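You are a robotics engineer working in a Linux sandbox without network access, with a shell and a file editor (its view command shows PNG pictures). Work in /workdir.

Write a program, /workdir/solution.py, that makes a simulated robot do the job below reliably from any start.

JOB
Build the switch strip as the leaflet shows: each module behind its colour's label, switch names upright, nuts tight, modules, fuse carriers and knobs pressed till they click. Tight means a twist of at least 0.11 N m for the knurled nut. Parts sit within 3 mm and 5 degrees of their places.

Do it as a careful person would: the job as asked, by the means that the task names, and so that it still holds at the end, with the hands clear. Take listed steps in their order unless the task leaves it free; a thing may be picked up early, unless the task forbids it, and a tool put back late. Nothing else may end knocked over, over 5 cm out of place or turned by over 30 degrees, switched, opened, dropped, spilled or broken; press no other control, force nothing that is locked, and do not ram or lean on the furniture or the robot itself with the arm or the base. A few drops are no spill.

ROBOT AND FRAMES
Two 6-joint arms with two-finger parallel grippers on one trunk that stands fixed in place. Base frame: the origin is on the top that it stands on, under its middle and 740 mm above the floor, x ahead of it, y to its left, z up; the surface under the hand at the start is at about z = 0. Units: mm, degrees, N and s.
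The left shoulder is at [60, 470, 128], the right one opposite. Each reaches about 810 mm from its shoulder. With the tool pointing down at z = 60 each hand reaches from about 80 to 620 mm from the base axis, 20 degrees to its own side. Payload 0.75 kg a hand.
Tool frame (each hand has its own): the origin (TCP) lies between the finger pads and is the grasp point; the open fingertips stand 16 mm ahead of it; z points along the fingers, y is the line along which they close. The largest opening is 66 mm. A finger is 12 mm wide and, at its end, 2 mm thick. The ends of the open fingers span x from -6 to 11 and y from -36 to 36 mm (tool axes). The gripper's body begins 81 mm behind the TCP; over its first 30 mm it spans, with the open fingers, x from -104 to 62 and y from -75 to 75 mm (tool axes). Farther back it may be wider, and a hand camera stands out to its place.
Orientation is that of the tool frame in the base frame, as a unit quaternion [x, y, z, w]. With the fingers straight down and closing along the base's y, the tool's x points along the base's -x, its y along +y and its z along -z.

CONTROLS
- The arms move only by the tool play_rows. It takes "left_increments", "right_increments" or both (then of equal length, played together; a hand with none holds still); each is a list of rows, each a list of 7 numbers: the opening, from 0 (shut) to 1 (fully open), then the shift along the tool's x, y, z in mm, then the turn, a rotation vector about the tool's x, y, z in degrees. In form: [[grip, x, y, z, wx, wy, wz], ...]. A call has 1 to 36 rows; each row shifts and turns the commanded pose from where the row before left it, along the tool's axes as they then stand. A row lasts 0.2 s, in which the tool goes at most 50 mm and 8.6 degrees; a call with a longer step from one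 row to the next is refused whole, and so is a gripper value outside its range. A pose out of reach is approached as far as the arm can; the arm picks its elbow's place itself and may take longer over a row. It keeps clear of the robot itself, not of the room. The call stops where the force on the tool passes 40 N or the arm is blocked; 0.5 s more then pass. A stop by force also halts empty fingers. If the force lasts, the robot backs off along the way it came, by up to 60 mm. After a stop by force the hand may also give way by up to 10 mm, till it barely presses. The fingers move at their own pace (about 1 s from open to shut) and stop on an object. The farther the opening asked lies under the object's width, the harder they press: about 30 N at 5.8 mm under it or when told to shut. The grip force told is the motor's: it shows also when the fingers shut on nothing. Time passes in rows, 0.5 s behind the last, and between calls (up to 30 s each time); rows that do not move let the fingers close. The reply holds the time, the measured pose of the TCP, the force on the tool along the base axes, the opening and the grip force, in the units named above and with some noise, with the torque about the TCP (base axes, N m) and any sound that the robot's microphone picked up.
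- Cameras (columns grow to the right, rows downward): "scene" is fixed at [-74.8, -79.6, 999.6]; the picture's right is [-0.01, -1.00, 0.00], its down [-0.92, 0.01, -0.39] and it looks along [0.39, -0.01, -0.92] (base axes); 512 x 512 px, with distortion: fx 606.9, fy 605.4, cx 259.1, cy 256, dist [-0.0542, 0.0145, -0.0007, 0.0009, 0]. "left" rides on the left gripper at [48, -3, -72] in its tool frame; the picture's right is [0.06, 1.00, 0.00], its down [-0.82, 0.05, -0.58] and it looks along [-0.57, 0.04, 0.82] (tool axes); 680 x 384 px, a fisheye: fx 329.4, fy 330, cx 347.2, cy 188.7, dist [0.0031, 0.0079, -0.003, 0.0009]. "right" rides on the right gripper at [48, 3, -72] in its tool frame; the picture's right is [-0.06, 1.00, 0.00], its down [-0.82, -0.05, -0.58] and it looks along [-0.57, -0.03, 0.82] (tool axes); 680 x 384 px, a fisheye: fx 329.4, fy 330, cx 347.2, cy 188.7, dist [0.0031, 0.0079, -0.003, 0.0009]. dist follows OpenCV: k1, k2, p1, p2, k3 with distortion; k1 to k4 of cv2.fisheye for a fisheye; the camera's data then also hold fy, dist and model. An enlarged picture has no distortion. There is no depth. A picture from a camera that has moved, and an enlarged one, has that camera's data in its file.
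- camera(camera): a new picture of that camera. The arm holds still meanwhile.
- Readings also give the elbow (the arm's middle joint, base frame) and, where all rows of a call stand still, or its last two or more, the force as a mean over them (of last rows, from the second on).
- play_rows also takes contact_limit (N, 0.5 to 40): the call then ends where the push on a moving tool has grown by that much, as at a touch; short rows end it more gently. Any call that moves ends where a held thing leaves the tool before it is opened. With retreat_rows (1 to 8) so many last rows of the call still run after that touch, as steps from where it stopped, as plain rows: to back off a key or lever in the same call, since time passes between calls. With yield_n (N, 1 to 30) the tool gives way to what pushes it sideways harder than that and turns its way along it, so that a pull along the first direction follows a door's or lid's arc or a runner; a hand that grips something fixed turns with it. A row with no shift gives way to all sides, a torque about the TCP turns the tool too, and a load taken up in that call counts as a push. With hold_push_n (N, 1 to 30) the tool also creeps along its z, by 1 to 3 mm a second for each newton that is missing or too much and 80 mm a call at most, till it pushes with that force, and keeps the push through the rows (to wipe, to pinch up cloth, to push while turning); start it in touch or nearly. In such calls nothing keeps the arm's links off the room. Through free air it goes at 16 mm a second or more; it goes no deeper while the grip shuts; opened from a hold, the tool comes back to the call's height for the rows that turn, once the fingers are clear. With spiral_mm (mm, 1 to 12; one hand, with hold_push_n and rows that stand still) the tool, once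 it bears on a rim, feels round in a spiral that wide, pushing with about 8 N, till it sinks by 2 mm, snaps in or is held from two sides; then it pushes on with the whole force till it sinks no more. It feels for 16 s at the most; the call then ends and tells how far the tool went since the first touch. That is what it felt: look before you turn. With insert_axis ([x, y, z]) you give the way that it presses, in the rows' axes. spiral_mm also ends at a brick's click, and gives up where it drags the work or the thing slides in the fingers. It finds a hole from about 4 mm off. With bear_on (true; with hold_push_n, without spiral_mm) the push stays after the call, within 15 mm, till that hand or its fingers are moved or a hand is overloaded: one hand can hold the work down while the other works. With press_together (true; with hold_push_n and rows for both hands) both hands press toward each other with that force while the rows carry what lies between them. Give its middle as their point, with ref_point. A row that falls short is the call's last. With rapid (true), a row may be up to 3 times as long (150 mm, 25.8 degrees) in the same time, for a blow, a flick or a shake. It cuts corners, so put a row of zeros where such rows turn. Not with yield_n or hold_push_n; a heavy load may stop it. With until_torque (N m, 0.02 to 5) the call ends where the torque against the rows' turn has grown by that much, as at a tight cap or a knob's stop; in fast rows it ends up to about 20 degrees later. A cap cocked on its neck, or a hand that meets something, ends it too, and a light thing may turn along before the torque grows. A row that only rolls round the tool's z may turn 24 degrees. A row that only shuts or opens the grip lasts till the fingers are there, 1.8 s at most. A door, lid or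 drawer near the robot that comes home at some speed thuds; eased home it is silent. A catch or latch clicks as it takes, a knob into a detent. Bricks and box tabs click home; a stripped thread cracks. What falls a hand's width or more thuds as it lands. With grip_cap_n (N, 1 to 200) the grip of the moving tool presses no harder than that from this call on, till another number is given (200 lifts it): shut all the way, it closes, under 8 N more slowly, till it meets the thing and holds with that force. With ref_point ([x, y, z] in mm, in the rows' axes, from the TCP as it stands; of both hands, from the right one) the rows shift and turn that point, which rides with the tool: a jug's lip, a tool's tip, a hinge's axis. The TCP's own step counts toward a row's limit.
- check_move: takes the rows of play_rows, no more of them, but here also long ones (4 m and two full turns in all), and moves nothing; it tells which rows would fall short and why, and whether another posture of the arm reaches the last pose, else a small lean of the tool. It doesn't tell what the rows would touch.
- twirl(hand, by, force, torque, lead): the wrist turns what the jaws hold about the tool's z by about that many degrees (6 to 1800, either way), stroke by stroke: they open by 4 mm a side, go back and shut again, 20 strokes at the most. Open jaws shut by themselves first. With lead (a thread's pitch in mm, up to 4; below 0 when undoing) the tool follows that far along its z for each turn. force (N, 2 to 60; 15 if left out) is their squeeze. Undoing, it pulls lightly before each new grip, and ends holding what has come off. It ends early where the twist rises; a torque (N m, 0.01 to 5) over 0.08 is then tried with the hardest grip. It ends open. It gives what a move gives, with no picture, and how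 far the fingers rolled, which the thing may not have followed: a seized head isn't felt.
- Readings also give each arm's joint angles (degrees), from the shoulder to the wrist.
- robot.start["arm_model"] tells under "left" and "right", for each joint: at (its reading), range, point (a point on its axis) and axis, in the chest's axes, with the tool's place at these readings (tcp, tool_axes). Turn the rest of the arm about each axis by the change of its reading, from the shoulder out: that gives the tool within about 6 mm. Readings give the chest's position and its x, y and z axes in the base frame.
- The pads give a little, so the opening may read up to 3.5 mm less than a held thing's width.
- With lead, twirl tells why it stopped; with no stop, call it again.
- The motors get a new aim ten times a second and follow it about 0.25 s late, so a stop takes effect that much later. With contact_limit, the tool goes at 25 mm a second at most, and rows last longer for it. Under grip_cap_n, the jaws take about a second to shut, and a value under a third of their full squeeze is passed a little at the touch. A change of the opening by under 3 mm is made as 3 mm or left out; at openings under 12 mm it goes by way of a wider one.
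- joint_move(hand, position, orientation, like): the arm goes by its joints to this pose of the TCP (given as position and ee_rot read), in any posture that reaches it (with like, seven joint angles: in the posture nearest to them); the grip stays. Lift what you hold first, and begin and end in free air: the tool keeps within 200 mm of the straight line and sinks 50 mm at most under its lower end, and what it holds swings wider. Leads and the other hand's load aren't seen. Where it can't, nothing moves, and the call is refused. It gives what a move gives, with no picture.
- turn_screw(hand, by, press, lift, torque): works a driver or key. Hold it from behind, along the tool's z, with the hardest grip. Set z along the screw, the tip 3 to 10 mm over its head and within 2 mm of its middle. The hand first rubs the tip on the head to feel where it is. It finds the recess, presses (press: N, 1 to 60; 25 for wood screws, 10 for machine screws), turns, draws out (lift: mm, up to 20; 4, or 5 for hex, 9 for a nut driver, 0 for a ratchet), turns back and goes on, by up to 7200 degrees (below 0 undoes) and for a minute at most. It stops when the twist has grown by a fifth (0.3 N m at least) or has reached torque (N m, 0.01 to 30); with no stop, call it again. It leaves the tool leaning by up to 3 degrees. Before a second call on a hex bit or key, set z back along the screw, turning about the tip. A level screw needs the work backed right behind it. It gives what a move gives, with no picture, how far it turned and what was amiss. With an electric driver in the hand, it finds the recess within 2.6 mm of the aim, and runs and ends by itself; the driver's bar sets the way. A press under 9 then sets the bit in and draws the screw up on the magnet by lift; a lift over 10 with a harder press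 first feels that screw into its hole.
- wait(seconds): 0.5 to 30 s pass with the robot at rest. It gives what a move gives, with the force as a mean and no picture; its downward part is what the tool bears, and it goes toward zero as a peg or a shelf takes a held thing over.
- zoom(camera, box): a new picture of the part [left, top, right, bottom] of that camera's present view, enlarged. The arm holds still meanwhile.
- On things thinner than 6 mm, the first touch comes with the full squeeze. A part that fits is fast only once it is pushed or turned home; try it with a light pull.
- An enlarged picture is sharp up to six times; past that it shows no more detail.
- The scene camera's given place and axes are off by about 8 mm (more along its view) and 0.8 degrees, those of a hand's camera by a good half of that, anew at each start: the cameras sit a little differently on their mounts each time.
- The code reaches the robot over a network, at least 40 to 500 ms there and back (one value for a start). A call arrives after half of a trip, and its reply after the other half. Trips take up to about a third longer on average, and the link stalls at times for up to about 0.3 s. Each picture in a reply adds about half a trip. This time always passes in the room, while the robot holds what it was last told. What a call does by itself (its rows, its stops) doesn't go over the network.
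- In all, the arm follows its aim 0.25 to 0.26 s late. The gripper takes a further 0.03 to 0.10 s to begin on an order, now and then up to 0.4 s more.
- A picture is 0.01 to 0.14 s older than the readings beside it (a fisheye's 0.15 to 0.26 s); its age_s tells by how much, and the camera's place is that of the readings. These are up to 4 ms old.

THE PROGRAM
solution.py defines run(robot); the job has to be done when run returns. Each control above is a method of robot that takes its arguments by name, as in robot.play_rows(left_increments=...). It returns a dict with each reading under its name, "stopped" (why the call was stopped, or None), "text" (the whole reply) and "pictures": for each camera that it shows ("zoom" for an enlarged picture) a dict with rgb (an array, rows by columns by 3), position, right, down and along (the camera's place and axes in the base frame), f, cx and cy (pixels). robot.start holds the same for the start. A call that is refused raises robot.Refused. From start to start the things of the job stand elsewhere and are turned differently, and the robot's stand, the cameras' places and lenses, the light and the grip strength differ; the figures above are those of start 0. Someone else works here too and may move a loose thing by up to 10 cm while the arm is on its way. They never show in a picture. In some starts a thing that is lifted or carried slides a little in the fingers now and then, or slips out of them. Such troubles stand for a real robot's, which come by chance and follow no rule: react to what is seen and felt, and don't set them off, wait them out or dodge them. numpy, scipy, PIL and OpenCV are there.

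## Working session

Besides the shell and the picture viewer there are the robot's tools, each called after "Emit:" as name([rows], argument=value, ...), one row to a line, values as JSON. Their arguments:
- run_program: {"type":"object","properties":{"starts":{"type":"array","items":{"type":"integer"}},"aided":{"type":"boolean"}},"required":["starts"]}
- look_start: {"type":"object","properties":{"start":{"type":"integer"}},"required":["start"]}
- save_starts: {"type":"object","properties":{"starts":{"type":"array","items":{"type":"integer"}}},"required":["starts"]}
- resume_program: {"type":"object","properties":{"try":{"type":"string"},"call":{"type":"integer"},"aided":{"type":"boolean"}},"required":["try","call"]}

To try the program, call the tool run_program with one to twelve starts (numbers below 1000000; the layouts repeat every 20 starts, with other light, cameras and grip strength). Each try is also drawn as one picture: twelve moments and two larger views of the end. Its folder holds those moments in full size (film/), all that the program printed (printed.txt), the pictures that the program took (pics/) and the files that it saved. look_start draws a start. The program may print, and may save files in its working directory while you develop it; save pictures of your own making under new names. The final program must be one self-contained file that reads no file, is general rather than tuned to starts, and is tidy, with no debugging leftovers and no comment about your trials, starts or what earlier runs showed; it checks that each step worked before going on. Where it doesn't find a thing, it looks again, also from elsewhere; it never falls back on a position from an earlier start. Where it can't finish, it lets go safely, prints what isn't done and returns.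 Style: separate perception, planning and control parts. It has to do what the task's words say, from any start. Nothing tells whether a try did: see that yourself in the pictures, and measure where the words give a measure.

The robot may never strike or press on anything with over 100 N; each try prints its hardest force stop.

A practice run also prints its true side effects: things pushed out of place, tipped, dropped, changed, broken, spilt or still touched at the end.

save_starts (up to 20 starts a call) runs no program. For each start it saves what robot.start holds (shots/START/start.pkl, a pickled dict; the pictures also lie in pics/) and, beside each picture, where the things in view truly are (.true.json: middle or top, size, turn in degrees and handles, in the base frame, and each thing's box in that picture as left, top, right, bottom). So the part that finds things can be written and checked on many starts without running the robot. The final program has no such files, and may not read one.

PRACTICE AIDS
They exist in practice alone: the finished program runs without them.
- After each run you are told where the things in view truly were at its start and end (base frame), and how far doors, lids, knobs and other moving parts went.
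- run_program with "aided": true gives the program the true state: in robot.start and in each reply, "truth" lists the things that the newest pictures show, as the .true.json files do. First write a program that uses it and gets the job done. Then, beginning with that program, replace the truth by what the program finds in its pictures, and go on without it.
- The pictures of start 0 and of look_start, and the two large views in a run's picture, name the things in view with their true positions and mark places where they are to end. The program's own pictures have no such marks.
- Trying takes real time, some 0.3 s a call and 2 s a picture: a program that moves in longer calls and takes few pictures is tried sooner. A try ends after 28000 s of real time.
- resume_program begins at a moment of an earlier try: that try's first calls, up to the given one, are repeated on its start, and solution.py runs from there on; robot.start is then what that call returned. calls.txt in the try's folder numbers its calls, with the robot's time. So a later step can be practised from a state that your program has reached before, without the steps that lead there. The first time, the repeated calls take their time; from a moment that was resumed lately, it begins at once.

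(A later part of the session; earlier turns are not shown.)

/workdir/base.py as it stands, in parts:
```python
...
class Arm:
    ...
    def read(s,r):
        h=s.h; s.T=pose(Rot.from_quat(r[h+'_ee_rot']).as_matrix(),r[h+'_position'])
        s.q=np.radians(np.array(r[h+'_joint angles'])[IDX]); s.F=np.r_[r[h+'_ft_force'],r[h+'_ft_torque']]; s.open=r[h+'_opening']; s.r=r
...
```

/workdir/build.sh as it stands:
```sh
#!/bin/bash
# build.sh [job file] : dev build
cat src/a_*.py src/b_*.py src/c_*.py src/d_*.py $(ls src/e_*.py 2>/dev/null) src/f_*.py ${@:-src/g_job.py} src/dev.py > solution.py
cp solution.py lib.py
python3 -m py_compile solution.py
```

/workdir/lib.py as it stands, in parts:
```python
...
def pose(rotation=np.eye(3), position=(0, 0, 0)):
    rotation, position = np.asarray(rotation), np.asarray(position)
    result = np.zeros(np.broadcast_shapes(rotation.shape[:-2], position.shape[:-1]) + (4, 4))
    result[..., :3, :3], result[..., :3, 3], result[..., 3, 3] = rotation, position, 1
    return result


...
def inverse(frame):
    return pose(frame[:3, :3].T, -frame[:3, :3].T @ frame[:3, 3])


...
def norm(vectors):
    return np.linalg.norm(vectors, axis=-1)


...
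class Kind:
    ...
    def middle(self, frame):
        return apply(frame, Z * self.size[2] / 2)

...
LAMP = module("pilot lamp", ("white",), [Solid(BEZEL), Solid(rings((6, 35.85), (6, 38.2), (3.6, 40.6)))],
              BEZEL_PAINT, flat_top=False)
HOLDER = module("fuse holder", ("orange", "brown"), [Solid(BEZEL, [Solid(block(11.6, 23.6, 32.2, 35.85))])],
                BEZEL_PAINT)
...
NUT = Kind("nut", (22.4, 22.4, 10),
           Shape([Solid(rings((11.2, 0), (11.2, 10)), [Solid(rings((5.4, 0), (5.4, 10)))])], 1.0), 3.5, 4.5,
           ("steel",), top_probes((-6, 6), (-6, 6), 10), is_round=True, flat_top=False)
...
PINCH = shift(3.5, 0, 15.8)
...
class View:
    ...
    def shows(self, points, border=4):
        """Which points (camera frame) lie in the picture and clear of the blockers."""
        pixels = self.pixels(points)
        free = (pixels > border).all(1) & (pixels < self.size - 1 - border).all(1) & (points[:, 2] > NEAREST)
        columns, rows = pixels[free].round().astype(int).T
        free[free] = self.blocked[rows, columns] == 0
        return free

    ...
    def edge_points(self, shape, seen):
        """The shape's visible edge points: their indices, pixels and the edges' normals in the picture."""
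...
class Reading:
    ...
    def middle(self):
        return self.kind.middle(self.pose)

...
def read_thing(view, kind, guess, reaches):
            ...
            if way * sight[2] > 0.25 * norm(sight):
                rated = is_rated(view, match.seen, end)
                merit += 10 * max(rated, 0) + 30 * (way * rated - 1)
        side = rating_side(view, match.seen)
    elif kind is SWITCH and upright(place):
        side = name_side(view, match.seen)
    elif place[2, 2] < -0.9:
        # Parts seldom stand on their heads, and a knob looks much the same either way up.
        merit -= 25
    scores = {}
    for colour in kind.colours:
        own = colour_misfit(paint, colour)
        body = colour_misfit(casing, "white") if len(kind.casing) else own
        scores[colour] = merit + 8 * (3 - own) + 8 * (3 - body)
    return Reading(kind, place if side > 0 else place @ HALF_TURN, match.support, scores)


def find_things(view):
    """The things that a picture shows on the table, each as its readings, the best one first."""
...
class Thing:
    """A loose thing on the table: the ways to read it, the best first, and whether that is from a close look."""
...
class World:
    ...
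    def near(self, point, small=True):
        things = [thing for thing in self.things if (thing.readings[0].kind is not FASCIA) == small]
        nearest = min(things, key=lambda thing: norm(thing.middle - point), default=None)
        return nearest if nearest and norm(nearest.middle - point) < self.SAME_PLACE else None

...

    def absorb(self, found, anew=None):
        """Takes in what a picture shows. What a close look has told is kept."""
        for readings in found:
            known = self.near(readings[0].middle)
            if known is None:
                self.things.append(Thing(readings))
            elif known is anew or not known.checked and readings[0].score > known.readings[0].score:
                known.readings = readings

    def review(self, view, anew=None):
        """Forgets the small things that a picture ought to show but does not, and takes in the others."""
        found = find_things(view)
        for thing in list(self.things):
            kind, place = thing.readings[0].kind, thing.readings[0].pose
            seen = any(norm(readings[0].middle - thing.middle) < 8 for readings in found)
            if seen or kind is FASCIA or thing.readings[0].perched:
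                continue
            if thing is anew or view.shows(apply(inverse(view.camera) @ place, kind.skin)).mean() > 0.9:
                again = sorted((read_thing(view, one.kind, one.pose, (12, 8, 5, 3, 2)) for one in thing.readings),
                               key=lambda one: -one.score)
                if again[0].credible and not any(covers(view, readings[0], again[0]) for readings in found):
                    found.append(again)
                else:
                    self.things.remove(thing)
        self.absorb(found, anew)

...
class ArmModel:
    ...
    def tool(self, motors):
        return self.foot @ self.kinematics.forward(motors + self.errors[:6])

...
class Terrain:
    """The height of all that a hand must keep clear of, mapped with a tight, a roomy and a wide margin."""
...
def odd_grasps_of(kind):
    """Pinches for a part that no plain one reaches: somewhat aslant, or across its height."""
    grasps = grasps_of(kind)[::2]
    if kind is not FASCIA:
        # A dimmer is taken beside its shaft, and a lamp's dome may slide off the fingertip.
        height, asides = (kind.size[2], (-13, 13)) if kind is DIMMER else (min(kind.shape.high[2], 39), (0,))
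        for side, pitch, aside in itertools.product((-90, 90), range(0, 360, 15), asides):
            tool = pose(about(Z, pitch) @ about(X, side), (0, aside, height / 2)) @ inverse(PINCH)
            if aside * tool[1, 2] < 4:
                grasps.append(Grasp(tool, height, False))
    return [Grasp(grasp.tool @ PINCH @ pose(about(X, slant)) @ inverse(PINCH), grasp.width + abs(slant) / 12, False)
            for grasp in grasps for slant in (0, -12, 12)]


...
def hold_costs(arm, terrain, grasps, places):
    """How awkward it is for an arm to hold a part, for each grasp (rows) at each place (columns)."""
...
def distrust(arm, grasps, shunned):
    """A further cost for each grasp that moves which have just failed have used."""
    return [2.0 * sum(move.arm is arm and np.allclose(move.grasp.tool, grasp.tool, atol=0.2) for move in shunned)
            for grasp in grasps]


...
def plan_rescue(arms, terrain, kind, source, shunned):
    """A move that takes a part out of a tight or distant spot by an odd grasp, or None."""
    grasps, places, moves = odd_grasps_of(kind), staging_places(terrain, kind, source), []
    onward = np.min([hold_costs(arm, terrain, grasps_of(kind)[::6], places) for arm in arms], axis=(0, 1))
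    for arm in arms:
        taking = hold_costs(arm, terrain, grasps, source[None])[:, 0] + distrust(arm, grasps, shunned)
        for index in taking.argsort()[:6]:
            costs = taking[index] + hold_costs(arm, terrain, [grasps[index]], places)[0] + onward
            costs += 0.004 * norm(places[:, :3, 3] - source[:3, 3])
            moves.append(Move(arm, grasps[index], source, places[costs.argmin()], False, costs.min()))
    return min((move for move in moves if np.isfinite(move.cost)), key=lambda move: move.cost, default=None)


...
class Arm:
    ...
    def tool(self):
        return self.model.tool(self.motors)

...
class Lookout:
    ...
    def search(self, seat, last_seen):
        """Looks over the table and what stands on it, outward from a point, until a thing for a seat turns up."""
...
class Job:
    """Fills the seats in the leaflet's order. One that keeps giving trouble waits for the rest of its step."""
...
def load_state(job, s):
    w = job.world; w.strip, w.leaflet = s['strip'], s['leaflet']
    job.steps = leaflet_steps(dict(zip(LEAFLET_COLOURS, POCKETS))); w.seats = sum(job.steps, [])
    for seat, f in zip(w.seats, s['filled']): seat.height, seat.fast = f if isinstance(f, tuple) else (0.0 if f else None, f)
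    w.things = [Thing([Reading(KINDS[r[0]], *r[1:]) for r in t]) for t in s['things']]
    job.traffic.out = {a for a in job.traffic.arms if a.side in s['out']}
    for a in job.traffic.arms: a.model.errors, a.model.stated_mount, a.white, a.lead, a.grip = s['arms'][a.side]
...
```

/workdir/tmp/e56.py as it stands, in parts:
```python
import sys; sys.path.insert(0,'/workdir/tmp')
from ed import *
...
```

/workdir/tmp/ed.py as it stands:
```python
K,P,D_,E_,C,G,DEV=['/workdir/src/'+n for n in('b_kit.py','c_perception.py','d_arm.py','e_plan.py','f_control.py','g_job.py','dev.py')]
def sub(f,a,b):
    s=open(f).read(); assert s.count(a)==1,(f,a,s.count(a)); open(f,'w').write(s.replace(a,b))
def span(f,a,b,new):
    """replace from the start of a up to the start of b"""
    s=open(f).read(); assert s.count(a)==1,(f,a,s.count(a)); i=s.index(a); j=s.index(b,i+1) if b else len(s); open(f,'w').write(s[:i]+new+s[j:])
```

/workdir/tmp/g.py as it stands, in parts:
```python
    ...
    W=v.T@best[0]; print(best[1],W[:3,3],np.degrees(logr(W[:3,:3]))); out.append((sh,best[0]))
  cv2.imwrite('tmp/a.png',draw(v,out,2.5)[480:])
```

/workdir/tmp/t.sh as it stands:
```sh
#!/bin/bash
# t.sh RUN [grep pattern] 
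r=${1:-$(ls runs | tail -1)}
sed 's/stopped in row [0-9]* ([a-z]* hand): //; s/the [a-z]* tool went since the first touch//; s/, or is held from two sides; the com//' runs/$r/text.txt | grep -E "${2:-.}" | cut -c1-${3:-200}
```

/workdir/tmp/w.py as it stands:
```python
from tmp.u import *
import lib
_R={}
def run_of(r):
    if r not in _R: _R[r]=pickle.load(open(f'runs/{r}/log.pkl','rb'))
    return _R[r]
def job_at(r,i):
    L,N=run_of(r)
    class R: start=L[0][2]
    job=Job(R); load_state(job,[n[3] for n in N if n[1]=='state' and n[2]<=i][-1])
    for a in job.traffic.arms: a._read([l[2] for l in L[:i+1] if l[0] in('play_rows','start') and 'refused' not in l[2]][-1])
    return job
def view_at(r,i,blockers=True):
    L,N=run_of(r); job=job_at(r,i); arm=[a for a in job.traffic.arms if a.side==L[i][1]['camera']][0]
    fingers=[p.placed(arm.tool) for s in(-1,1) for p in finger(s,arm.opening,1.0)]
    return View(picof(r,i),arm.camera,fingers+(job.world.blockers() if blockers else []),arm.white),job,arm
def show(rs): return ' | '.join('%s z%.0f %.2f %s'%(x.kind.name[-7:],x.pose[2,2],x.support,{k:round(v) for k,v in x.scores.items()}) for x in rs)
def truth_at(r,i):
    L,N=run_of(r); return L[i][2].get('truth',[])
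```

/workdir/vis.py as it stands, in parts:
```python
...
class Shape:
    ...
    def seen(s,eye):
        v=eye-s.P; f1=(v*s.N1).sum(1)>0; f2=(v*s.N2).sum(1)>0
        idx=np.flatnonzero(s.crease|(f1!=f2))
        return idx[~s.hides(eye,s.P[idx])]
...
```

```bash
cd /workdir && rm -f resume.txt && cat > tmp/e57.py <<'EOF'
import sys; sys.path.insert(0,'/workdir/tmp')
from ed import *
sub(E_,"""inverse(PINCH), grasp.width + abs(slant) / 12, False)
            for grasp in grasps for slant in (0, -12, 12)]""","""inverse(PINCH), grasp.width, False)
            for grasp in grasps for slant in (0, -8, 8)]""")
sub(E_,"""    for arm in arms:
        taking = hold_costs(arm, terrain, grasps, source[None])[:, 0] + distrust(arm, grasps, shunned)
""","""    # A slanting pinch may squeeze the part out, so a straight one is preferred.
    slants = np.array([np.abs(grasp.tool[:3, 1]).max() < 0.999 for grasp in grasps])
    for arm in arms:
        taking = hold_costs(arm, terrain, grasps, source[None])[:, 0] + distrust(arm, grasps, shunned) + 4 * slants
""")
EOF
python3 tmp/e57.py && ./build.sh && cat > tmp/miss.py <<'EOF'
import sys,glob,re; sys.path[:0]=['/workdir','/workdir/tmp']
from w import *
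import w as W
for d in sorted(glob.glob(sys.argv[1])):
    r=d[5:]; T=open(d+'/text.txt').read().split('\n'); L,N=run_of(r)
    for i,l in enumerate(T):
        if ' search ' in l and '!!!!' not in ' '.join(T[max(i-3,0):i]):
            n=int(l.split()[0]); name=re.search(r'search (.*) at',l).group(1)
            nx=next((m for m in T[i:] if '== '+name in m),'')
            print(r[9:],n,name,'-> %s'%nx.split()[0],re.search(r'\[[^]]*\]',nx).group(0))
            for q in N:
                if q[1]=='inspect' and q[0]==n: print('     aim',q[6],[[(k[-7:],round(p[2,2]),round(s,2),{c:round(v) for c,v in sc.items() if v>max(sc.values())-30}) for k,p,s,sc in t[:2]] for t in q[7]])
    W._R.clear()
EOF
python3 tmp/miss.py 'runs/04[57]_*'
```

```text
101 336 white pilot lamp -> 340 [ 360.1 -433.2   16.8]
     aim [ 344.3 -421.2   11.4] [[('carrier', 0, 0.48, {'brown': 27}), ('carrier', 0, 0.47, {'brown': 27})]]
101 388 orange fuse holder -> 394 [ 107.8 -196.4   16.1]
     aim [ 125.2 -202.3   11.1] [[('nut', 0, 0.62, {'steel': 37}), ('nut', 0, 0.61, {'steel': 37})]]
102 624 orange fuse carrier -> 628 [ 304.3 -152.2   13.7]
104 53 red switch -> 69 [ 322.7 -450.2   15.8]
     aim [ 325.3 -431.8   11.3] [[('nut', 0, 0.63, {'steel': 39}), ('nut', 0, 0.63, {'steel': 39})]]
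106 539 brown fuse carrier -> 553 [ 173.1 -103.6   13.7]
100 209 green switch -> 229 [259.1  90.1  16.7]
     aim [195.  38.  11.] [[('nut', 0, 0.63, {'steel': 38}), ('nut', 0, 0.63, {'steel': 38})]]
103 585 orange fuse carrier -> 595 [ 140.3 -154.9   13.9]
     aim [ 151.5 -156.5   11.1] [[('nut', 0, 0.63, {'steel': 39}), ('nut', 0, 0.63, {'steel': 39})]]
109 53 red switch -> 59 [ 304.7 -328.8   16.5]
     aim [ 291.9 -315.3   11.1] [[('nut', 0, 0.64, {'steel': 40}), ('nut', 0, 0.64, {'steel': 40})]]
109 111 yellow switch -> 121 [180.5 -47.   16.6]
     aim [183.7 -28.   11.4] [[('nut', 0, 0.61, {'steel': 36}), ('nut', 0, 0.6, {'steel': 35})]]
112 384 brown fuse holder -> 388 [ 487.1 -397.4   17.2]
     aim [ 478.8 -413.2   11. ] [[('nut', 0, 0.64, {'steel': 39}), ('nut', 0, 0.63, {'steel': 39})]]
116 653 brown fuse carrier -> 666 [ 189.4 -194.2    5.6]
117 214 green switch -> 222 [133.9  -0.2  16.6]
     aim [144.8  13.9  11.3] [[('knob', 1, 0.91, {'brass': 107})], [('nut', 0, 0.65, {'steel': 42}), ('nut', 0, 0.65, {'steel': 41})]]
117 439 black dimmer -> 449 [134.2 -45.8  16.7]
     aim [151.9 -41.1  11.2] [[('nut', 0, 0.56, {'steel': 29}), ('nut', 0, 0.56, {'steel': 29})]]
117 499 teal dimmer -> 505 [180.7 -92.1  16.2]
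     aim [197.9 -86.3  11.3] [[('nut', 0, 0.63, {'steel': 39}), ('nut', 0, 0.63, {'steel': 39})]]
```

```bash
cd /workdir && grep -n -B6 -A3 'search green' runs/047_start100/text.txt | cut -c1-130; cat > tmp/g1.py <<'EOF'
import sys; sys.path[:0]=['/workdir','/workdir/tmp']
from w import *
ims=[]
for r,i in (('047_start100',209),('047_start109',53),('047_start117',499)):
    v,job,arm=view_at(r,i); im=np.clip(v.image,0,255).astype(np.uint8)[:,:,::-1].copy()
    for rs in find_things(v):
        print(r,rs[0].middle,show(rs[:1]))
        for p in v.edge_points(rs[0].kind.shape,inverse(v.camera)@rs[0].pose)[1]: cv2.circle(im,(int(p[0]),int(p[1])),1,(255,0,255),-1)
    ims.append(im[130:550,130:550])
cv2.imwrite('tmp/a.png',np.hstack(ims))
EOF
python3 tmp/g1.py
```

```text
44- 187 checkpoint
45- 189 == green switch at +84 mm stage 3.1 l [256.1  74.6  16.6] [206.1  24.6   0. ] pitch 0 F [3.5 0.2 0.6] op 65.8  
46- 193 relocate 0.89 [-0.4 -0.4  0.  -0.3  0.2 -0. ] {'red': 162, 'yellow': 162, 'blue': 162, 'green': 219}
47- 198 shut l [-0.4 -0.3  1.  -0.   0.2 -0.3] F [ 1.9 -3.9  5.2] op 22.9  
48- 201 held 0.83 [ 0.2 -0.3  0.8  0.1 -0.1 -0.2]
49- 204 down l [-0.8  0.4  0.6 -0.2  0.2 -0.2] F [ 0.7 -2.9  4.9] op 22.9  
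50: 209 search green switch at +84 mm
51- 221 perched 0.78 [205.4  24.5  16. ] {'red': np.float64(122.78166470734733), 'yellow': np.float64(122.78166470734733), 'blue':
52- 229 == green switch at +84 mm stage 3.1 l [259.1  90.1  16.7] [209.1  40.    0. ] pitch 0 F [-3.8  9.1 -1.5] op 65.8  
53- 231 relocate 0.75 [ 0.5 -0.2  0.1  0.1 -0.2  0. ] {'red': 123, 'yellow': 123, 'blue': 123, 'green': 179}
047_start100 [205.8  23.5  16.6] switch z1 0.76 {'red': 70, 'yellow': 70, 'blue': 70, 'green': 136}
047_start100 [231.3  -1.7   9.1] knob z1 0.89 {'brass': 99}
047_start100 [195.  38.  11.] nut z-0 0.63 {'steel': 38}
047_start109 [ 304.4 -328.9   16.6] switch z1 0.78 {'red': 134, 'yellow': 88, 'blue': 84, 'green': 84}
047_start109 [ 291.9 -315.3   11.1] nut z-0 0.64 {'steel': 40}
047_start117 [180.5 -91.8  16. ] dimmer z1 0.89 {'black': 17, 'teal': 131}
047_start117 [225.3 -55.7   5.4] carrier z0 0.67 {'orange': -8, 'brown': 73}
047_start117 [197.9 -86.3  11.3] nut z0 0.63 {'steel': 39}
```

View /workdir/tmp/a.png

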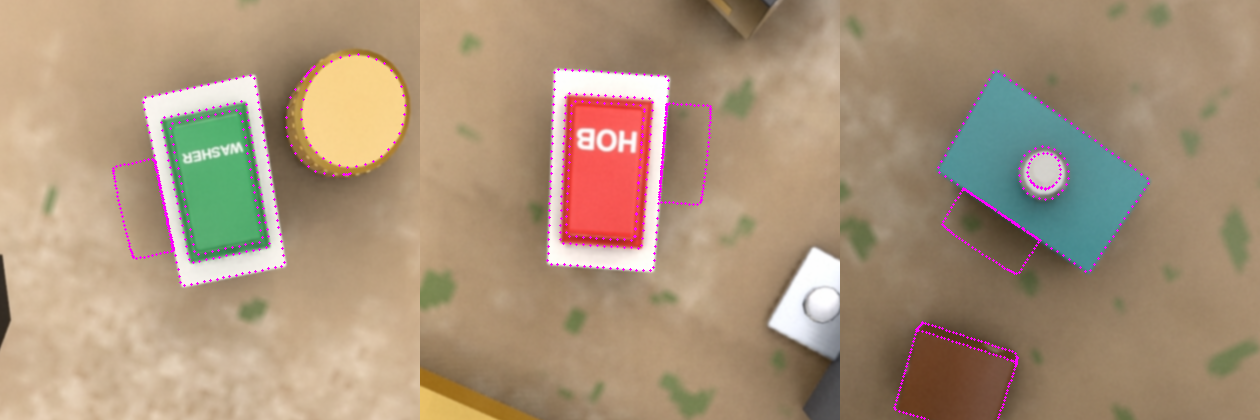

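```bash
cd /workdir && grep -h -E "(perched|relocate).*steel" runs/03[789]*/text.txt runs/04[0-4]*/text.txt | cut -c1-110 | head -12; cat > tmp/e58.py <<'EOF'
import sys; sys.path.insert(0,'/workdir/tmp')
from ed import *
span(P,"    def absorb(self","    def review(",'''    def absorb(self, found, anew=None):
        """Takes in what a picture shows. What a close look has told is kept, but for the thing looked at anew."""
        for readings in sorted(found, key=lambda readings: -readings[0].score):
            known = self.near(readings[0].middle)
            if known is None:
                self.things.append(Thing(readings))
            elif known is anew:
                known.readings, anew = readings, None
            elif not known.checked and readings[0].score > known.readings[0].score:
                known.readings = readings

''')
sub(P,"""        merit -= 25
""","""        merit -= 25
    elif kind is NUT and abs(inverse(match.seen)[2, 3]) < 0.15 * norm(match.seen[:3, 3]):
        # Seen edge on, a whole ring falls on one line, which any straight edge bears out.
        merit -= 20
""")
EOF
python3 tmp/e58.py && ./build.sh && python3 tmp/g1.py
```

```text
 506 relocate 0.82 [-0.1  0.2 -0.1 -0.   0.1 -0.5] {'steel': 84}
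 529 relocate 0.75 [ 0.1 -0.6  0.1 -0.1 -0.1  3.2] {'steel': 79}
 621 perched 0.82 [301.9  27.8  54.4] {'steel': np.float64(76.82363778510461)}
 625 perched 0.75 [302.4  28.3  53.8] {'steel': np.float64(83.06070378693079)}
 635 perched 0.76 [ 310.1 -126.5   48.2] {'steel': np.float64(70.28580430225885)}
 693 perched 0.74 [ 310.4 -126.5   48.9] {'steel': np.float64(66.90911528214582)}
 696 relocate 0.63 [ 0.2 -0.1 -0.3 -0.4 -0.6  0.8] {'steel': 68}
 794 relocate 0.80 [-0.  -0.4  0.   0.2 -0.2 -0.8] {'steel': 76}
047_start100 [205.8  23.5  16.6] switch z1 0.76 {'red': 70, 'yellow': 70, 'blue': 70, 'green': 136}
047_start100 [231.3  -1.7   9.1] knob z1 0.89 {'brass': 99}
047_start109 [ 304.4 -328.9   16.6] switch z1 0.78 {'red': 134, 'yellow': 88, 'blue': 84, 'green': 84}
047_start117 [180.5 -91.8  16. ] dimmer z1 0.89 {'black': 17, 'teal': 131}
047_start117 [225.3 -55.7   5.4] carrier z0 0.67 {'orange': -8, 'brown': 73}
```

```bash
cd /workdir && cat > tmp/p9.py <<'EOF'
from tmp.w import *
r='044_start13'; L,N=run_of(r)
class R: start=L[0][2]
job=Job(R); load_state(job,[n[3] for n in N if n[1]=='state'][-1]); w=job.world; arms=job.traffic.arms
for xy,k,si in (((346,-224),HOLDER,6),((349,25),LAMP,4)):
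    th=min(w.things,key=lambda t:norm(t.middle[:2]-xy)); rd=th.readings[0]; print(rd.pose[:3].round(2).tolist())
    ter=Terrain(w,th); m=plan_rescue(arms,ter,k,rd.pose,[])
    print(m and (m.cost,m.grasp.width,(m.source@m.grasp.tool)[:3],m.target[:3]))
EOF
PYTHONPATH=. python3 tmp/p9.py
```

```text
Traceback (most recent call last):
  File "/workdir/tmp/p9.py", line 1, in <module>
    from tmp.w import *
  File "/workdir/tmp/w.py", line 1, in <module>
    from tmp.u import *
  File "/workdir/tmp/u.py", line 2, in <module>
    from lib import *
  File "/workdir/lib.py", line 15, in <module>
    import cv2
ModuleNotFoundError: No module named 'cv2'
```

```bash
cd /workdir && python3 -m tmp.p9
```

```text
[[-0.0, 0.0, 1.0, 330.47], [0.63, 0.77, 0.0, -223.74], [-0.77, 0.63, -0.0, 40.37]]
(np.float64(0.43381233182442047), np.float64(35.85), array([[  -0. ,   -1. ,   -0. ,  348.5],
       [  -0.9,   -0. ,    0.4, -227.1],
       [  -0.4,    0. ,   -0.9,   56.1]]), array([[   0. ,    0.9,   -0.5,  288.5],
       [  -0. ,   -0.5,   -0.9, -259.9],
       [  -1. ,    0. ,   -0. ,   11.9]]))
[[0.01, -0.01, -1.0, 365.46], [-0.55, -0.83, 0.0, 25.55], [-0.83, 0.55, -0.01, 39.4]]
(np.float64(0.45358243994903624), 39, array([[  0. ,   1. ,   0. , 345.8],
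       [  0.9,  -0. ,  -0.3,  27.3],
       [ -0.3,   0. ,  -0.9,  55.3]]), array([[ -0. ,  -0.9,  -0.5, 337.9],
       [ -0. ,  -0.5,   0.9,  96.1],
       [ -1. ,   0. ,   0. ,  11.9]]))
```

```bash
cd /workdir && cat tmp/j_pick.py | head -30; ./build.sh src/g_job.py tmp/j_pick.py && grep -c "^class Job" solution.py; echo "039_start13 397 3" > resume.txt
```

```text
def run(robot):
    job = Job(robot); restore(job); w = job.world
    w.things = [t for t in w.things if 'none' not in t.readings[0].scores]
    drops = [n for n in pickle.load(open(f'/workdir/runs/{RESUME[0]}/log.pkl', 'rb'))[1] if n[1] == 'drop']
    used = []
    for n in drops:
        seat = next(s for s in w.seats if s.kind.name == n[2] and s.colour == n[3] and s not in used and w.thing_for(s) is None); used.append(seat)
        job.last_seen[seat] = n[4]
        try: print(seat, job.find(seat).middle, n[5]['centre'])
        except Interrupted as e: print(seat, e)
    job.build(); job.finish()
1
```

Emit:
resume_program(try="039_start13", call=397)

```text
start 13: the program ran to its end; ended at 1752 s after 234 calls; force stops 0; side effects: none; picture: runs/050_start13/film.png
truly, at the start (base frame, mm): brass fascia middle [410.0, -136.0, 7.0], turned -92.0 degrees; red switch module middle [343.0, -414.0, 20.0], turned -118.0 degrees; yellow switch module middle [345.0, 104.0, 12.0], turned -118.0 degrees; blue switch module middle [150.0, 178.0, 20.0], turned -115.0 degrees; green switch module middle [245.0, 84.0, 20.0], turned -107.0 degrees; white pilot lamp middle [120.0, -190.0, 12.0], turned -152.0 degrees; orange fuse holder middle [441.0, 152.0, 12.0], turned 57.0 degrees; brown fuse holder middle [379.0, -340.0, 12.0], turned -18.0 degrees; black dimmer module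 middle [232.0, -303.0, 30.0], turned -118.0 degrees; teal dimmer module middle [342.0, 174.0, 12.0], turned -164.0 degrees; orange fuse carrier middle [202.0, -218.0, 6.0], turned -38.0 degrees; brown fuse carrier middle [194.0, -88.0, 14.0], turned -106.0 degrees; knurled nut middle [225.0, -135.0, 5.0], turned -103.0 degrees; knurled nut middle [262.0, -90.0, 5.0], turned -108.0 degrees; dimmer knob middle [305.0, -215.0, 9.0], turned -85.0 degrees; dimmer knob middle [274.0, -138.0, 9.0], turned -69.0 degrees
truly, at the end (base frame, mm): brass fascia middle [410.0, -136.0, 7.0], turned -92.0 degrees; red switch module middle [350.0, -16.0, 28.0], turned -90.0 degrees; yellow switch module middle [350.0, -44.0, 29.0], turned -90.0 degrees; blue switch module middle [350.0, -156.0, 28.0], turned -90.0 degrees; green switch module middle [350.0, -184.0, 28.0], turned -90.0 degrees; white pilot lamp middle [347.0, 25.0, 40.0], turned 90.0 degrees; orange fuse holder middle [350.0, -72.0, 26.0], turned 90.0 degrees; brown fuse holder middle [350.0, -128.0, 26.0], turned -90.0 degrees; black dimmer module middle [409.0, -258.0, 43.0], turned -81.0 degrees; teal dimmer module middle [342.0, -93.0, 59.0], turned -97.0 degrees; orange fuse carrier middle [202.0, -218.0, 6.0], turned -38.0 degrees; brown fuse carrier middle [194.0, -88.0, 14.0], turned -106.0 degrees; knurled nut middle [225.0, -135.0, 5.0], turned -103.0 degrees; knurled nut middle [262.0, -90.0, 5.0], turned -108.0 degrees; dimmer knob middle [305.0, -215.0, 9.0], turned -85.0 degrees; dimmer knob middle [274.0, -138.0, 9.0], turned -69.0 degrees
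white pilot lamp at +0 mm [349.5  25.5  39.2] [347.0, 25.0, 40.0]
brown fuse holder at +28 mm [ 346.6 -223.9   40.1] [350.0, -225.0, 40.0]
black dimmer at -130 mm [ 406.9 -257.6   29.5] [409.0, -258.0, 43.0]
teal dimmer at +130 mm [ 330.1 -102.2   46.5] [332.0, -103.0, 60.0]
white pilot lamp at +0 mm: something is in the way at its seat
white pilot lamp at +0 mm: something is in the way at its seat
white pilot lamp at +0 mm: something is in the way at its seat
brown fuse holder at +28 mm: something is in the way
white pilot lamp at +0 mm: something is in the way at its seat
white pilot lamp at +0 mm: something is in the way at its seat
white pilot lamp at +0 mm: something is in the way at its seat
white pilot lamp at +0 mm: something is in the way at its seat
white pilot lamp at +0 mm: something is in the way at its seat
white pilot lamp at +0 mm: something is in the way at its seat
Not done: white pilot lamp at +0 mm, black dimmer at -130 mm, teal dimmer at +130 mm, brass fascia at +0 mm, orange fuse carrier at -28 mm, brown fuse carrier at +28 mm, steel nut at -130 mm, steel nut at +130 mm, brass knob at -130 mm, brass knob at +130 mm
cpu 206
```

```bash
cd /workdir && rm -f resume.txt && ./build.sh && tmp/t.sh 050_start13 'brown|shut|held|down' 150 | grep -v -E 'perched|relocate' | head -14
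```

```text
 412 search brown fuse holder at +28 mm
 463 shut r [-0.9 -0.4 -2.3  0.  -0.5  0.6] F [ 2.1  3.5 -1. ] op 39.2  
 466 held 0.94 [-0.2  0.1 -0.8  0.3  0.1  0.5]
 488 == brown fuse holder at +28 mm stage 0.4 r [ 346.6 -223.9   40.1] [ 288.7 -260.1   11.9] pitch 25 F [ 5.7  7.2 -1. ] op 66.1  
 494 shut r [-0.6 -0.9 -0.8  0.1 -0.2 -0.1] F [0.7 1.  3.7] op 34.6  
 497 held 0.99 [ 0.9 -0.9  0.2 -0.2 -0.9  0.3]
 503 down r [-1.6  1.8 -3.2  0.4  0.7  0.4] F [3.5 2.2 3.5] op 34.6  
 508 == brown fuse holder at +28 mm stage 8.1 r [ 283.4 -272.1   12.8] [ 283.8 -269.4   11.8] pitch 0 F [-5.9 -2.  -0.8] op 65.8  
 514 shut r [-0.4  0.2 -0.1 -0.3 -0.1  0.1] F [1.  2.2 5.3] op 39.2  
 517 held 0.96 [ 0.2  0.1  0.4  0.2 -0.1 -0. ]
 520 down r [-0.7  0.8  0.5 -0.2 -0.1  0.6] F [ 0.1 -0.7  9.4] op 39.2  
 525 == brown fuse holder at +28 mm stage 5.0 r [ 292.1 -283.3   12.8] [ 284.3 -269.3    0. ] pitch 45 F [ 1.8  1.4 -3.5] op 66.1  
 532 shut r [ 0.1 -0.3  0.4 -0.   0.1  0.1] F [-3.   0.1  1.2] op 39.2  
 536 held 0.91 [0.1 0.2 0.5 0.1 0.3 0.2]
```

Emit:
run_program(starts=[110,111,113,114,115,118,132,128], aided=false)

```text
start 110: the program ran to its end; ended at 1857 s after 832 calls; force stops 0; side effects: none; picture: runs/051_start110/film.png
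truly, at the start (base frame, mm): brass fascia middle [382.0, -158.0, 7.0], turned 83.0 degrees; red switch module middle [191.0, -370.0, 20.0], turned -78.0 degrees; yellow switch module middle [442.0, 79.0, 20.0], turned -110.0 degrees; blue switch module middle [278.0, 232.0, 20.0], turned -119.0 degrees; green switch module middle [226.0, 54.0, 20.0], turned -61.0 degrees; white pilot lamp middle [64.0, -208.0, 12.0], turned -167.0 degrees; orange fuse holder middle [322.0, 297.0, 12.0], turned -172.0 degrees; brown fuse holder middle [106.0, 40.0, 12.0], turned -141.0 degrees; black dimmer module middle [250.0, -372.0, 30.0], turned -101.0 degrees; teal dimmer module middle [328.0, 178.0, 30.0], turned -88.0 degrees; orange fuse carrier middle [256.0, -284.0, 6.0], turned -9.0 degrees; brown fuse carrier middle [180.0, -181.0, 14.0], turned -103.0 degrees; knurled nut middle [148.0, -129.0, 5.0], turned -88.0 degrees; knurled nut middle [256.0, -73.0, 5.0], turned -60.0 degrees; dimmer knob middle [208.0, -127.0, 9.0], turned -163.0 degrees; dimmer knob middle [165.0, -74.0, 9.0], turned -114.0 degrees
truly, at the end (base frame, mm): brass fascia middle [300.0, -100.0, 37.0], turned 90.0 degrees; red switch module middle [300.0, -16.0, 28.0], turned -90.0 degrees; yellow switch module middle [300.0, -44.0, 28.0], turned -90.0 degrees; blue switch module middle [300.0, -156.0, 28.0], turned -90.0 degrees; green switch module middle [300.0, -184.0, 28.0], turned -89.0 degrees; white pilot lamp middle [300.0, -100.0, 28.0], turned -90.0 degrees; orange fuse holder middle [300.0, -72.0, 26.0], turned 90.0 degrees; brown fuse holder middle [300.0, -128.0, 26.0], turned 89.0 degrees; teal dimmer module middle [300.0, -230.0, 38.0], turned 90.0 degrees; orange fuse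 carrier middle [300.0, -72.0, 42.0], turned -90.0 degrees; brown fuse carrier middle [300.0, -128.0, 41.0], turned -90.0 degrees; knurled nut middle [300.0, 30.0, 49.0], turned -117.0 degrees; knurled nut middle [300.0, -230.0, 48.0], turned 115.0 degrees; dimmer knob middle [300.0, 30.0, 66.0], turned -29.0 degrees; dimmer knob middle [300.0, -230.0, 66.0], turned -172.0 degrees
The switch strip is built.
cpu 109

start 111: the program ran to its end; ended at 3226 s after 1143 calls; force stops 0; side effects: none; picture: runs/051_start111/film.png
truly, at the start (base frame, mm): brass fascia middle [467.0, -112.0, 7.0], turned 86.0 degrees; red switch module middle [369.0, -331.0, 20.0], turned -115.0 degrees; yellow switch module middle [414.0, 87.0, 20.0], turned -61.0 degrees; blue switch module middle [140.0, 127.0, 12.0], turned -111.0 degrees; green switch module middle [233.0, 88.0, 12.0], turned 42.0 degrees; white pilot lamp middle [170.0, -167.0, 12.0], turned 140.0 degrees; orange fuse holder middle [507.0, 143.0, 12.0], turned -125.0 degrees; brown fuse holder middle [105.0, -317.0, 12.0], turned 144.0 degrees; black dimmer module middle [282.0, -350.0, 30.0], turned -67.0 degrees; teal dimmer module middle [362.0, 200.0, 30.0], turned -101.0 degrees; orange fuse carrier middle [275.0, -282.0, 14.0], turned -63.0 degrees; brown fuse carrier middle [280.0, -73.0, 14.0], turned -83.0 degrees; knurled nut middle [260.0, 15.0, 5.0], turned -92.0 degrees; knurled nut middle [301.0, -13.0, 5.0], turned -88.0 degrees; dimmer knob middle [232.0, -99.0, 9.0], turned -103.0 degrees; dimmer knob middle [299.0, -154.0, 9.0], turned -95.0 degrees
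truly, at the end (base frame, mm): brass fascia middle [350.0, -101.0, 37.0], turned 90.0 degrees; red switch module middle [350.0, -16.0, 28.0], turned -90.0 degrees; yellow switch module middle [350.0, -44.0, 28.0], turned -90.0 degrees; blue switch module middle [350.0, -156.0, 28.0], turned -90.0 degrees; green switch module middle [350.0, -184.0, 29.0], turned -90.0 degrees; white pilot lamp middle [350.0, -100.0, 28.0], turned 90.0 degrees; orange fuse holder middle [350.0, -72.0, 26.0], turned -90.0 degrees; brown fuse holder middle [350.0, -128.0, 26.0], turned 90.0 degrees; black dimmer module middle [350.0, 30.0, 38.0], turned -90.0 degrees; teal dimmer module middle [350.0, -230.0, 38.0], turned 90.0 degrees; orange fuse carrier middle [350.0, -72.0, 42.0], turned -90.0 degrees; brown fuse carrier middle [350.0, -128.0, 42.0], turned -89.0 degrees; knurled nut middle [350.0, 30.0, 49.0], turned 58.0 degrees; knurled nut middle [350.0, -230.0, 48.0], turned -165.0 degrees; dimmer knob middle [350.0, 30.0, 66.0], turned -3.0 degrees; dimmer knob middle [350.0, -230.0, 66.0], turned 119.0 degrees
blue switch at +56 mm: it is no longer where it was
brown fuse holder at +28 mm: stopped in row 24 (right hand): the held thing left the tool; the commanded pose is now the measured one
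brown fuse holder at +28 mm: it is nowhere to be seen
The switch strip is built.
cpu 739

start 113: the program ran to its end; ended at 2270 s after 920 calls; force stops 0; side effects: none; picture: runs/051_start113/film.png
truly, at the start (base frame, mm): brass fascia middle [410.0, -136.0, 7.0], turned -92.0 degrees; red switch module middle [343.0, -414.0, 20.0], turned -118.0 degrees; yellow switch module middle [345.0, 104.0, 12.0], turned -118.0 degrees; blue switch module middle [150.0, 178.0, 20.0], turned -115.0 degrees; green switch module middle [245.0, 84.0, 20.0], turned -107.0 degrees; white pilot lamp middle [120.0, -190.0, 12.0], turned -152.0 degrees; orange fuse holder middle [441.0, 152.0, 12.0], turned 57.0 degrees; brown fuse holder middle [379.0, -340.0, 12.0], turned -18.0 degrees; black dimmer module middle [232.0, -303.0, 30.0], turned -118.0 degrees; teal dimmer module middle [342.0, 174.0, 12.0], turned -164.0 degrees; orange fuse carrier middle [202.0, -218.0, 6.0], turned -38.0 degrees; brown fuse carrier middle [194.0, -88.0, 14.0], turned -106.0 degrees; knurled nut middle [225.0, -135.0, 5.0], turned -103.0 degrees; knurled nut middle [262.0, -90.0, 5.0], turned -108.0 degrees; dimmer knob middle [305.0, -215.0, 9.0], turned -85.0 degrees; dimmer knob middle [274.0, -138.0, 9.0], turned -69.0 degrees
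truly, at the end (base frame, mm): brass fascia middle [349.0, -101.0, 37.0], turned -90.0 degrees; red switch module middle [350.0, -16.0, 28.0], turned -90.0 degrees; yellow switch module middle [350.0, -44.0, 29.0], turned -90.0 degrees; blue switch module middle [350.0, -156.0, 29.0], turned -90.0 degrees; green switch module middle [350.0, -184.0, 28.0], turned -90.0 degrees; white pilot lamp middle [350.0, -100.0, 28.0], turned 90.0 degrees; orange fuse holder middle [350.0, -72.0, 26.0], turned 90.0 degrees; brown fuse holder middle [350.0, -128.0, 26.0], turned 90.0 degrees; black dimmer module middle [350.0, 30.0, 38.0], turned -90.0 degrees; teal dimmer module middle [350.0, -230.0, 38.0], turned 89.0 degrees; orange fuse carrier middle [350.0, -72.0, 42.0], turned -89.0 degrees; brown fuse carrier middle [350.0, -128.0, 42.0], turned -91.0 degrees; knurled nut middle [350.0, -230.0, 48.0], turned -97.0 degrees; knurled nut middle [350.0, 30.0, 48.0], turned 88.0 degrees; dimmer knob middle [350.0, 30.0, 66.0], turned -52.0 degrees; dimmer knob middle [350.0, -230.0, 66.0], turned 113.0 degrees
The switch strip is built.
cpu 199

start 114: the program ran to its end; ended at 2513 s after 1018 calls; force stops 0; side effects: none; picture: runs/051_start114/film.png
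truly, at the start (base frame, mm): brass fascia middle [393.0, 94.0, 7.0], turned -83.0 degrees; red switch module middle [392.0, -421.0, 20.0], turned -123.0 degrees; yellow switch module middle [279.0, 137.0, 20.0], turned -90.0 degrees; blue switch module middle [118.0, 85.0, 20.0], turned -112.0 degrees; green switch module middle [220.0, 43.0, 20.0], turned -123.0 degrees; white pilot lamp middle [455.0, -311.0, 12.0], turned 19.0 degrees; orange fuse holder middle [222.0, 196.0, 12.0], turned -177.0 degrees; brown fuse holder middle [431.0, -240.0, 12.0], turned 84.0 degrees; black dimmer module middle [228.0, -404.0, 30.0], turned -99.0 degrees; teal dimmer module middle [282.0, 201.0, 30.0], turned -85.0 degrees; orange fuse carrier middle [154.0, -259.0, 6.0], turned 29.0 degrees; brown fuse carrier middle [121.0, -126.0, 14.0], turned -77.0 degrees; knurled nut middle [340.0, -123.0, 5.0], turned -69.0 degrees; knurled nut middle [219.0, -13.0, 5.0], turned -129.0 degrees; dimmer knob middle [175.0, -120.0, 9.0], turned -104.0 degrees; dimmer knob middle [168.0, -33.0, 9.0], turned 76.0 degrees
truly, at the end (base frame, mm): brass fascia middle [300.0, -100.0, 37.0], turned 90.0 degrees; red switch module middle [300.0, -16.0, 28.0], turned -90.0 degrees; yellow switch module middle [300.0, -44.0, 28.0], turned -90.0 degrees; blue switch module middle [300.0, -156.0, 29.0], turned -90.0 degrees; green switch module middle [300.0, -184.0, 28.0], turned -90.0 degrees; white pilot lamp middle [300.0, -100.0, 28.0], turned -90.0 degrees; orange fuse holder middle [300.0, -72.0, 26.0], turned 90.0 degrees; brown fuse holder middle [300.0, -128.0, 26.0], turned -90.0 degrees; teal dimmer module middle [300.0, -230.0, 38.0], turned 90.0 degrees; orange fuse carrier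 middle [300.0, -72.0, 42.0], turned -90.0 degrees; brown fuse carrier middle [300.0, -128.0, 41.0], turned -90.0 degrees; knurled nut middle [300.0, -230.0, 48.0], turned -19.0 degrees; knurled nut middle [300.0, 30.0, 49.0], turned 144.0 degrees; dimmer knob middle [300.0, -230.0, 66.0], turned 20.0 degrees; dimmer knob middle [300.0, 30.0, 66.0], turned 60.0 degrees
blue switch at +56 mm: stopped in row 5 (right hand): the held thing left the tool; the commanded pose is now the measured one
blue switch at +56 mm: it is no longer where it was
green switch at +84 mm: stopped in row 3 (right hand): the held thing left the tool; the commanded pose is now the measured one
brass fascia at +0 mm: stopped in row 11 (right hand): the held thing left the tool; the commanded pose is now the measured one
The switch strip is built.
cpu 191

start 115: the program ran to its end; ended at 2274 s after 913 calls; force stops 0; side effects: none; picture: runs/051_start115/film.png
truly, at the start (base frame, mm): brass fascia middle [447.0, -73.0, 7.0], turned 94.0 degrees; red switch module middle [436.0, -341.0, 20.0], turned -107.0 degrees; yellow switch module middle [252.0, 138.0, 20.0], turned -117.0 degrees; blue switch module middle [361.0, 142.0, 20.0], turned -107.0 degrees; green switch module middle [156.0, -24.0, 20.0], turned -87.0 degrees; white pilot lamp middle [190.0, -335.0, 12.0], turned 173.0 degrees; orange fuse holder middle [136.0, 193.0, 12.0], turned 169.0 degrees; brown fuse holder middle [133.0, -240.0, 12.0], turned -50.0 degrees; black dimmer module middle [283.0, -364.0, 30.0], turned -54.0 degrees; teal dimmer module middle [391.0, 244.0, 12.0], turned 111.0 degrees; orange fuse carrier middle [174.0, -116.0, 14.0], turned -106.0 degrees; brown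 fuse carrier middle [264.0, -212.0, 6.0], turned 43.0 degrees; knurled nut middle [297.0, -27.0, 5.0], turned -108.0 degrees; knurled nut middle [249.0, -49.0, 5.0], turned 76.0 degrees; dimmer knob middle [265.0, -148.0, 9.0], turned -112.0 degrees; dimmer knob middle [219.0, 0.0, 9.0], turned -170.0 degrees
truly, at the end (base frame, mm): brass fascia middle [350.0, -100.0, 37.0], turned 90.0 degrees; red switch module middle [350.0, -16.0, 29.0], turned -90.0 degrees; yellow switch module middle [350.0, -44.0, 28.0], turned -90.0 degrees; blue switch module middle [350.0, -156.0, 29.0], turned -90.0 degrees; green switch module middle [350.0, -184.0, 28.0], turned -90.0 degrees; white pilot lamp middle [350.0, -100.0, 28.0], turned 90.0 degrees; orange fuse holder middle [350.0, -72.0, 26.0], turned -90.0 degrees; brown fuse holder middle [350.0, -128.0, 26.0], turned 90.0 degrees; black dimmer module middle [350.0, 30.0, 38.0], turned 90.0 degrees; teal dimmer module middle [350.0, -230.0, 38.0], turned 89.0 degrees; orange fuse carrier middle [350.0, -72.0, 42.0], turned -90.0 degrees; brown fuse carrier middle [350.0, -128.0, 41.0], turned -91.0 degrees; knurled nut middle [350.0, -230.0, 49.0], turned -162.0 degrees; knurled nut middle [350.0, 30.0, 49.0], turned 21.0 degrees; dimmer knob middle [350.0, -230.0, 66.0], turned -18.0 degrees; dimmer knob middle [350.0, 30.0, 66.0], turned -62.0 degrees
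teal dimmer at +130 mm: stopped in row 16 (right hand): the held thing left the tool; the commanded pose is now the measured one
The switch strip is built.
cpu 185

start 118: the program ran to its end; ended at 2234 s after 944 calls; force stops 0; side effects: none; picture: runs/051_start118/film.png
truly, at the start (base frame, mm): brass fascia middle [443.0, 32.0, 7.0], turned 93.0 degrees; red switch module middle [410.0, -403.0, 20.0], turned -55.0 degrees; yellow switch module middle [333.0, 61.0, 20.0], turned -97.0 degrees; blue switch module middle [209.0, 92.0, 20.0], turned -99.0 degrees; green switch module middle [254.0, 16.0, 12.0], turned -158.0 degrees; white pilot lamp middle [495.0, -493.0, 12.0], turned -159.0 degrees; orange fuse holder middle [73.0, -82.0, 12.0], turned 152.0 degrees; brown fuse holder middle [503.0, -400.0, 12.0], turned -81.0 degrees; black dimmer module middle [273.0, -406.0, 30.0], turned -76.0 degrees; teal dimmer module middle [326.0, 172.0, 12.0], turned 66.0 degrees; orange fuse carrier middle [343.0, -382.0, 6.0], turned -83.0 degrees; brown fuse carrier middle [239.0, -263.0, 14.0], turned -81.0 degrees; knurled nut middle [225.0, -96.0, 5.0], turned -92.0 degrees; knurled nut middle [310.0, -84.0, 5.0], turned -98.0 degrees; dimmer knob middle [290.0, -185.0, 9.0], turned -118.0 degrees; dimmer knob middle [237.0, -205.0, 9.0], turned 67.0 degrees
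truly, at the end (base frame, mm): brass fascia middle [349.0, -150.0, 37.0], turned 90.0 degrees; red switch module middle [350.0, -66.0, 29.0], turned -90.0 degrees; yellow switch module middle [350.0, -94.0, 28.0], turned -90.0 degrees; blue switch module middle [350.0, -206.0, 28.0], turned -90.0 degrees; green switch module middle [350.0, -234.0, 28.0], turned -90.0 degrees; white pilot lamp middle [350.0, -150.0, 28.0], turned 90.0 degrees; orange fuse holder middle [350.0, -122.0, 26.0], turned -90.0 degrees; brown fuse holder middle [350.0, -178.0, 26.0], turned 90.0 degrees; black dimmer module middle [350.0, -20.0, 38.0], turned 89.0 degrees; teal dimmer module middle [350.0, -280.0, 38.0], turned 90.0 degrees; orange fuse carrier middle [350.0, -122.0, 42.0], turned -89.0 degrees; brown fuse carrier middle [350.0, -178.0, 43.0], turned -90.0 degrees; knurled nut middle [350.0, -20.0, 49.0], turned -104.0 degrees; knurled nut middle [350.0, -280.0, 48.0], turned 163.0 degrees; dimmer knob middle [350.0, -280.0, 66.0], turned -138.0 degrees; dimmer knob middle [350.0, -20.0, 66.0], turned -140.0 degrees
black dimmer at -130 mm: stopped in row 11 (right hand): the held thing left the tool; the commanded pose is now the measured one
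steel nut at +130 mm: it is no longer where it was
The switch strip is built.
cpu 208

start 132: the program ran to its end; ended at 2208 s after 869 calls; force stops 0; side effects: none; picture: runs/051_start132/film.png
truly, at the start (base frame, mm): brass fascia middle [448.0, 63.0, 7.0], turned -85.0 degrees; red switch module middle [325.0, -262.0, 20.0], turned -81.0 degrees; yellow switch module middle [238.0, 225.0, 20.0], turned -78.0 degrees; blue switch module middle [268.0, 333.0, 20.0], turned -94.0 degrees; green switch module middle [199.0, 143.0, 20.0], turned -68.0 degrees; white pilot lamp middle [184.0, -50.0, 12.0], turned -33.0 degrees; orange fuse holder middle [107.0, 49.0, 12.0], turned 141.0 degrees; brown fuse holder middle [496.0, -411.0, 12.0], turned 108.0 degrees; black dimmer module middle [125.0, -282.0, 12.0], turned 162.0 degrees; teal dimmer module middle [404.0, 312.0, 12.0], turned 75.0 degrees; orange fuse carrier middle [327.0, -196.0, 14.0], turned -106.0 degrees; brown fuse carrier middle [240.0, -99.0, 14.0], turned -89.0 degrees; knurled nut middle [213.0, 68.0, 5.0], turned -57.0 degrees; knurled nut middle [256.0, 21.0, 5.0], turned -130.0 degrees; dimmer knob middle [276.0, -52.0, 9.0], turned -82.0 degrees; dimmer knob middle [302.0, 39.0, 9.0], turned -92.0 degrees
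truly, at the end (base frame, mm): brass fascia middle [350.0, 0.0, 37.0], turned -90.0 degrees; red switch module middle [350.0, 84.0, 29.0], turned -90.0 degrees; yellow switch module middle [350.0, 56.0, 28.0], turned -90.0 degrees; blue switch module middle [350.0, -56.0, 28.0], turned -90.0 degrees; green switch module middle [350.0, -84.0, 29.0], turned -90.0 degrees; white pilot lamp middle [350.0, 0.0, 28.0], turned 89.0 degrees; orange fuse holder middle [350.0, 28.0, 26.0], turned 90.0 degrees; brown fuse holder middle [350.0, -28.0, 26.0], turned 90.0 degrees; black dimmer module middle [350.0, 130.0, 38.0], turned 90.0 degrees; teal dimmer module middle [350.0, -130.0, 38.0], turned -90.0 degrees; orange fuse carrier middle [350.0, 28.0, 42.0], turned -90.0 degrees; brown fuse carrier middle [350.0, -28.0, 42.0], turned -90.0 degrees; knurled nut middle [350.0, 130.0, 49.0], turned -74.0 degrees; knurled nut middle [350.0, -130.0, 48.0], turned -128.0 degrees; dimmer knob middle [350.0, 130.0, 66.0], turned -20.0 degrees; dimmer knob middle [350.0, -130.0, 66.0], turned 114.0 degrees
The switch strip is built.
cpu 108

start 128: the program ran to its end; ended at 1917 s after 835 calls; force stops 0; side effects: none; picture: runs/051_start128/film.png
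truly, at the start (base frame, mm): brass fascia middle [412.0, -386.0, 7.0], turned -88.0 degrees; red switch module middle [232.0, -458.0, 20.0], turned -66.0 degrees; yellow switch module middle [373.0, -16.0, 12.0], turned 108.0 degrees; blue switch module middle [168.0, 110.0, 20.0], turned -120.0 degrees; green switch module middle [308.0, 81.0, 12.0], turned 22.0 degrees; white pilot lamp middle [99.0, -236.0, 12.0], turned -136.0 degrees; orange fuse holder middle [400.0, 148.0, 12.0], turned -17.0 degrees; brown fuse holder middle [83.0, -155.0, 12.0], turned -177.0 degrees; black dimmer module middle [187.0, -364.0, 30.0], turned -74.0 degrees; teal dimmer module middle [272.0, 166.0, 30.0], turned -65.0 degrees; orange fuse carrier middle [240.0, -351.0, 14.0], turned -93.0 degrees; brown fuse carrier middle [215.0, -229.0, 14.0], turned -65.0 degrees; knurled nut middle [353.0, -91.0, 5.0], turned -78.0 degrees; knurled nut middle [197.0, -88.0, 5.0], turned -66.0 degrees; dimmer knob middle [361.0, -168.0, 9.0], turned 179.0 degrees; dimmer knob middle [210.0, -180.0, 9.0], turned -92.0 degrees
truly, at the end (base frame, mm): brass fascia middle [300.0, -150.0, 37.0], turned -90.0 degrees; red switch module middle [300.0, -66.0, 29.0], turned -90.0 degrees; yellow switch module middle [300.0, -94.0, 28.0], turned -90.0 degrees; blue switch module middle [300.0, -206.0, 28.0], turned -89.0 degrees; green switch module middle [300.0, -234.0, 29.0], turned -90.0 degrees; white pilot lamp middle [300.0, -150.0, 28.0], turned 90.0 degrees; orange fuse holder middle [300.0, -122.0, 26.0], turned 90.0 degrees; brown fuse holder middle [300.0, -178.0, 26.0], turned 90.0 degrees; black dimmer module middle [300.0, -20.0, 38.0], turned -90.0 degrees; teal dimmer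 module middle [300.0, -280.0, 39.0], turned 90.0 degrees; orange fuse carrier middle [300.0, -122.0, 42.0], turned -91.0 degrees; brown fuse carrier middle [300.0, -178.0, 42.0], turned -90.0 degrees; knurled nut middle [300.0, -20.0, 49.0], turned 39.0 degrees; knurled nut middle [300.0, -280.0, 49.0], turned 160.0 degrees; dimmer knob middle [300.0, -20.0, 66.0], turned 94.0 degrees; dimmer knob middle [300.0, -280.0, 67.0], turned 148.0 degrees
The switch strip is built.
cpu 139
```

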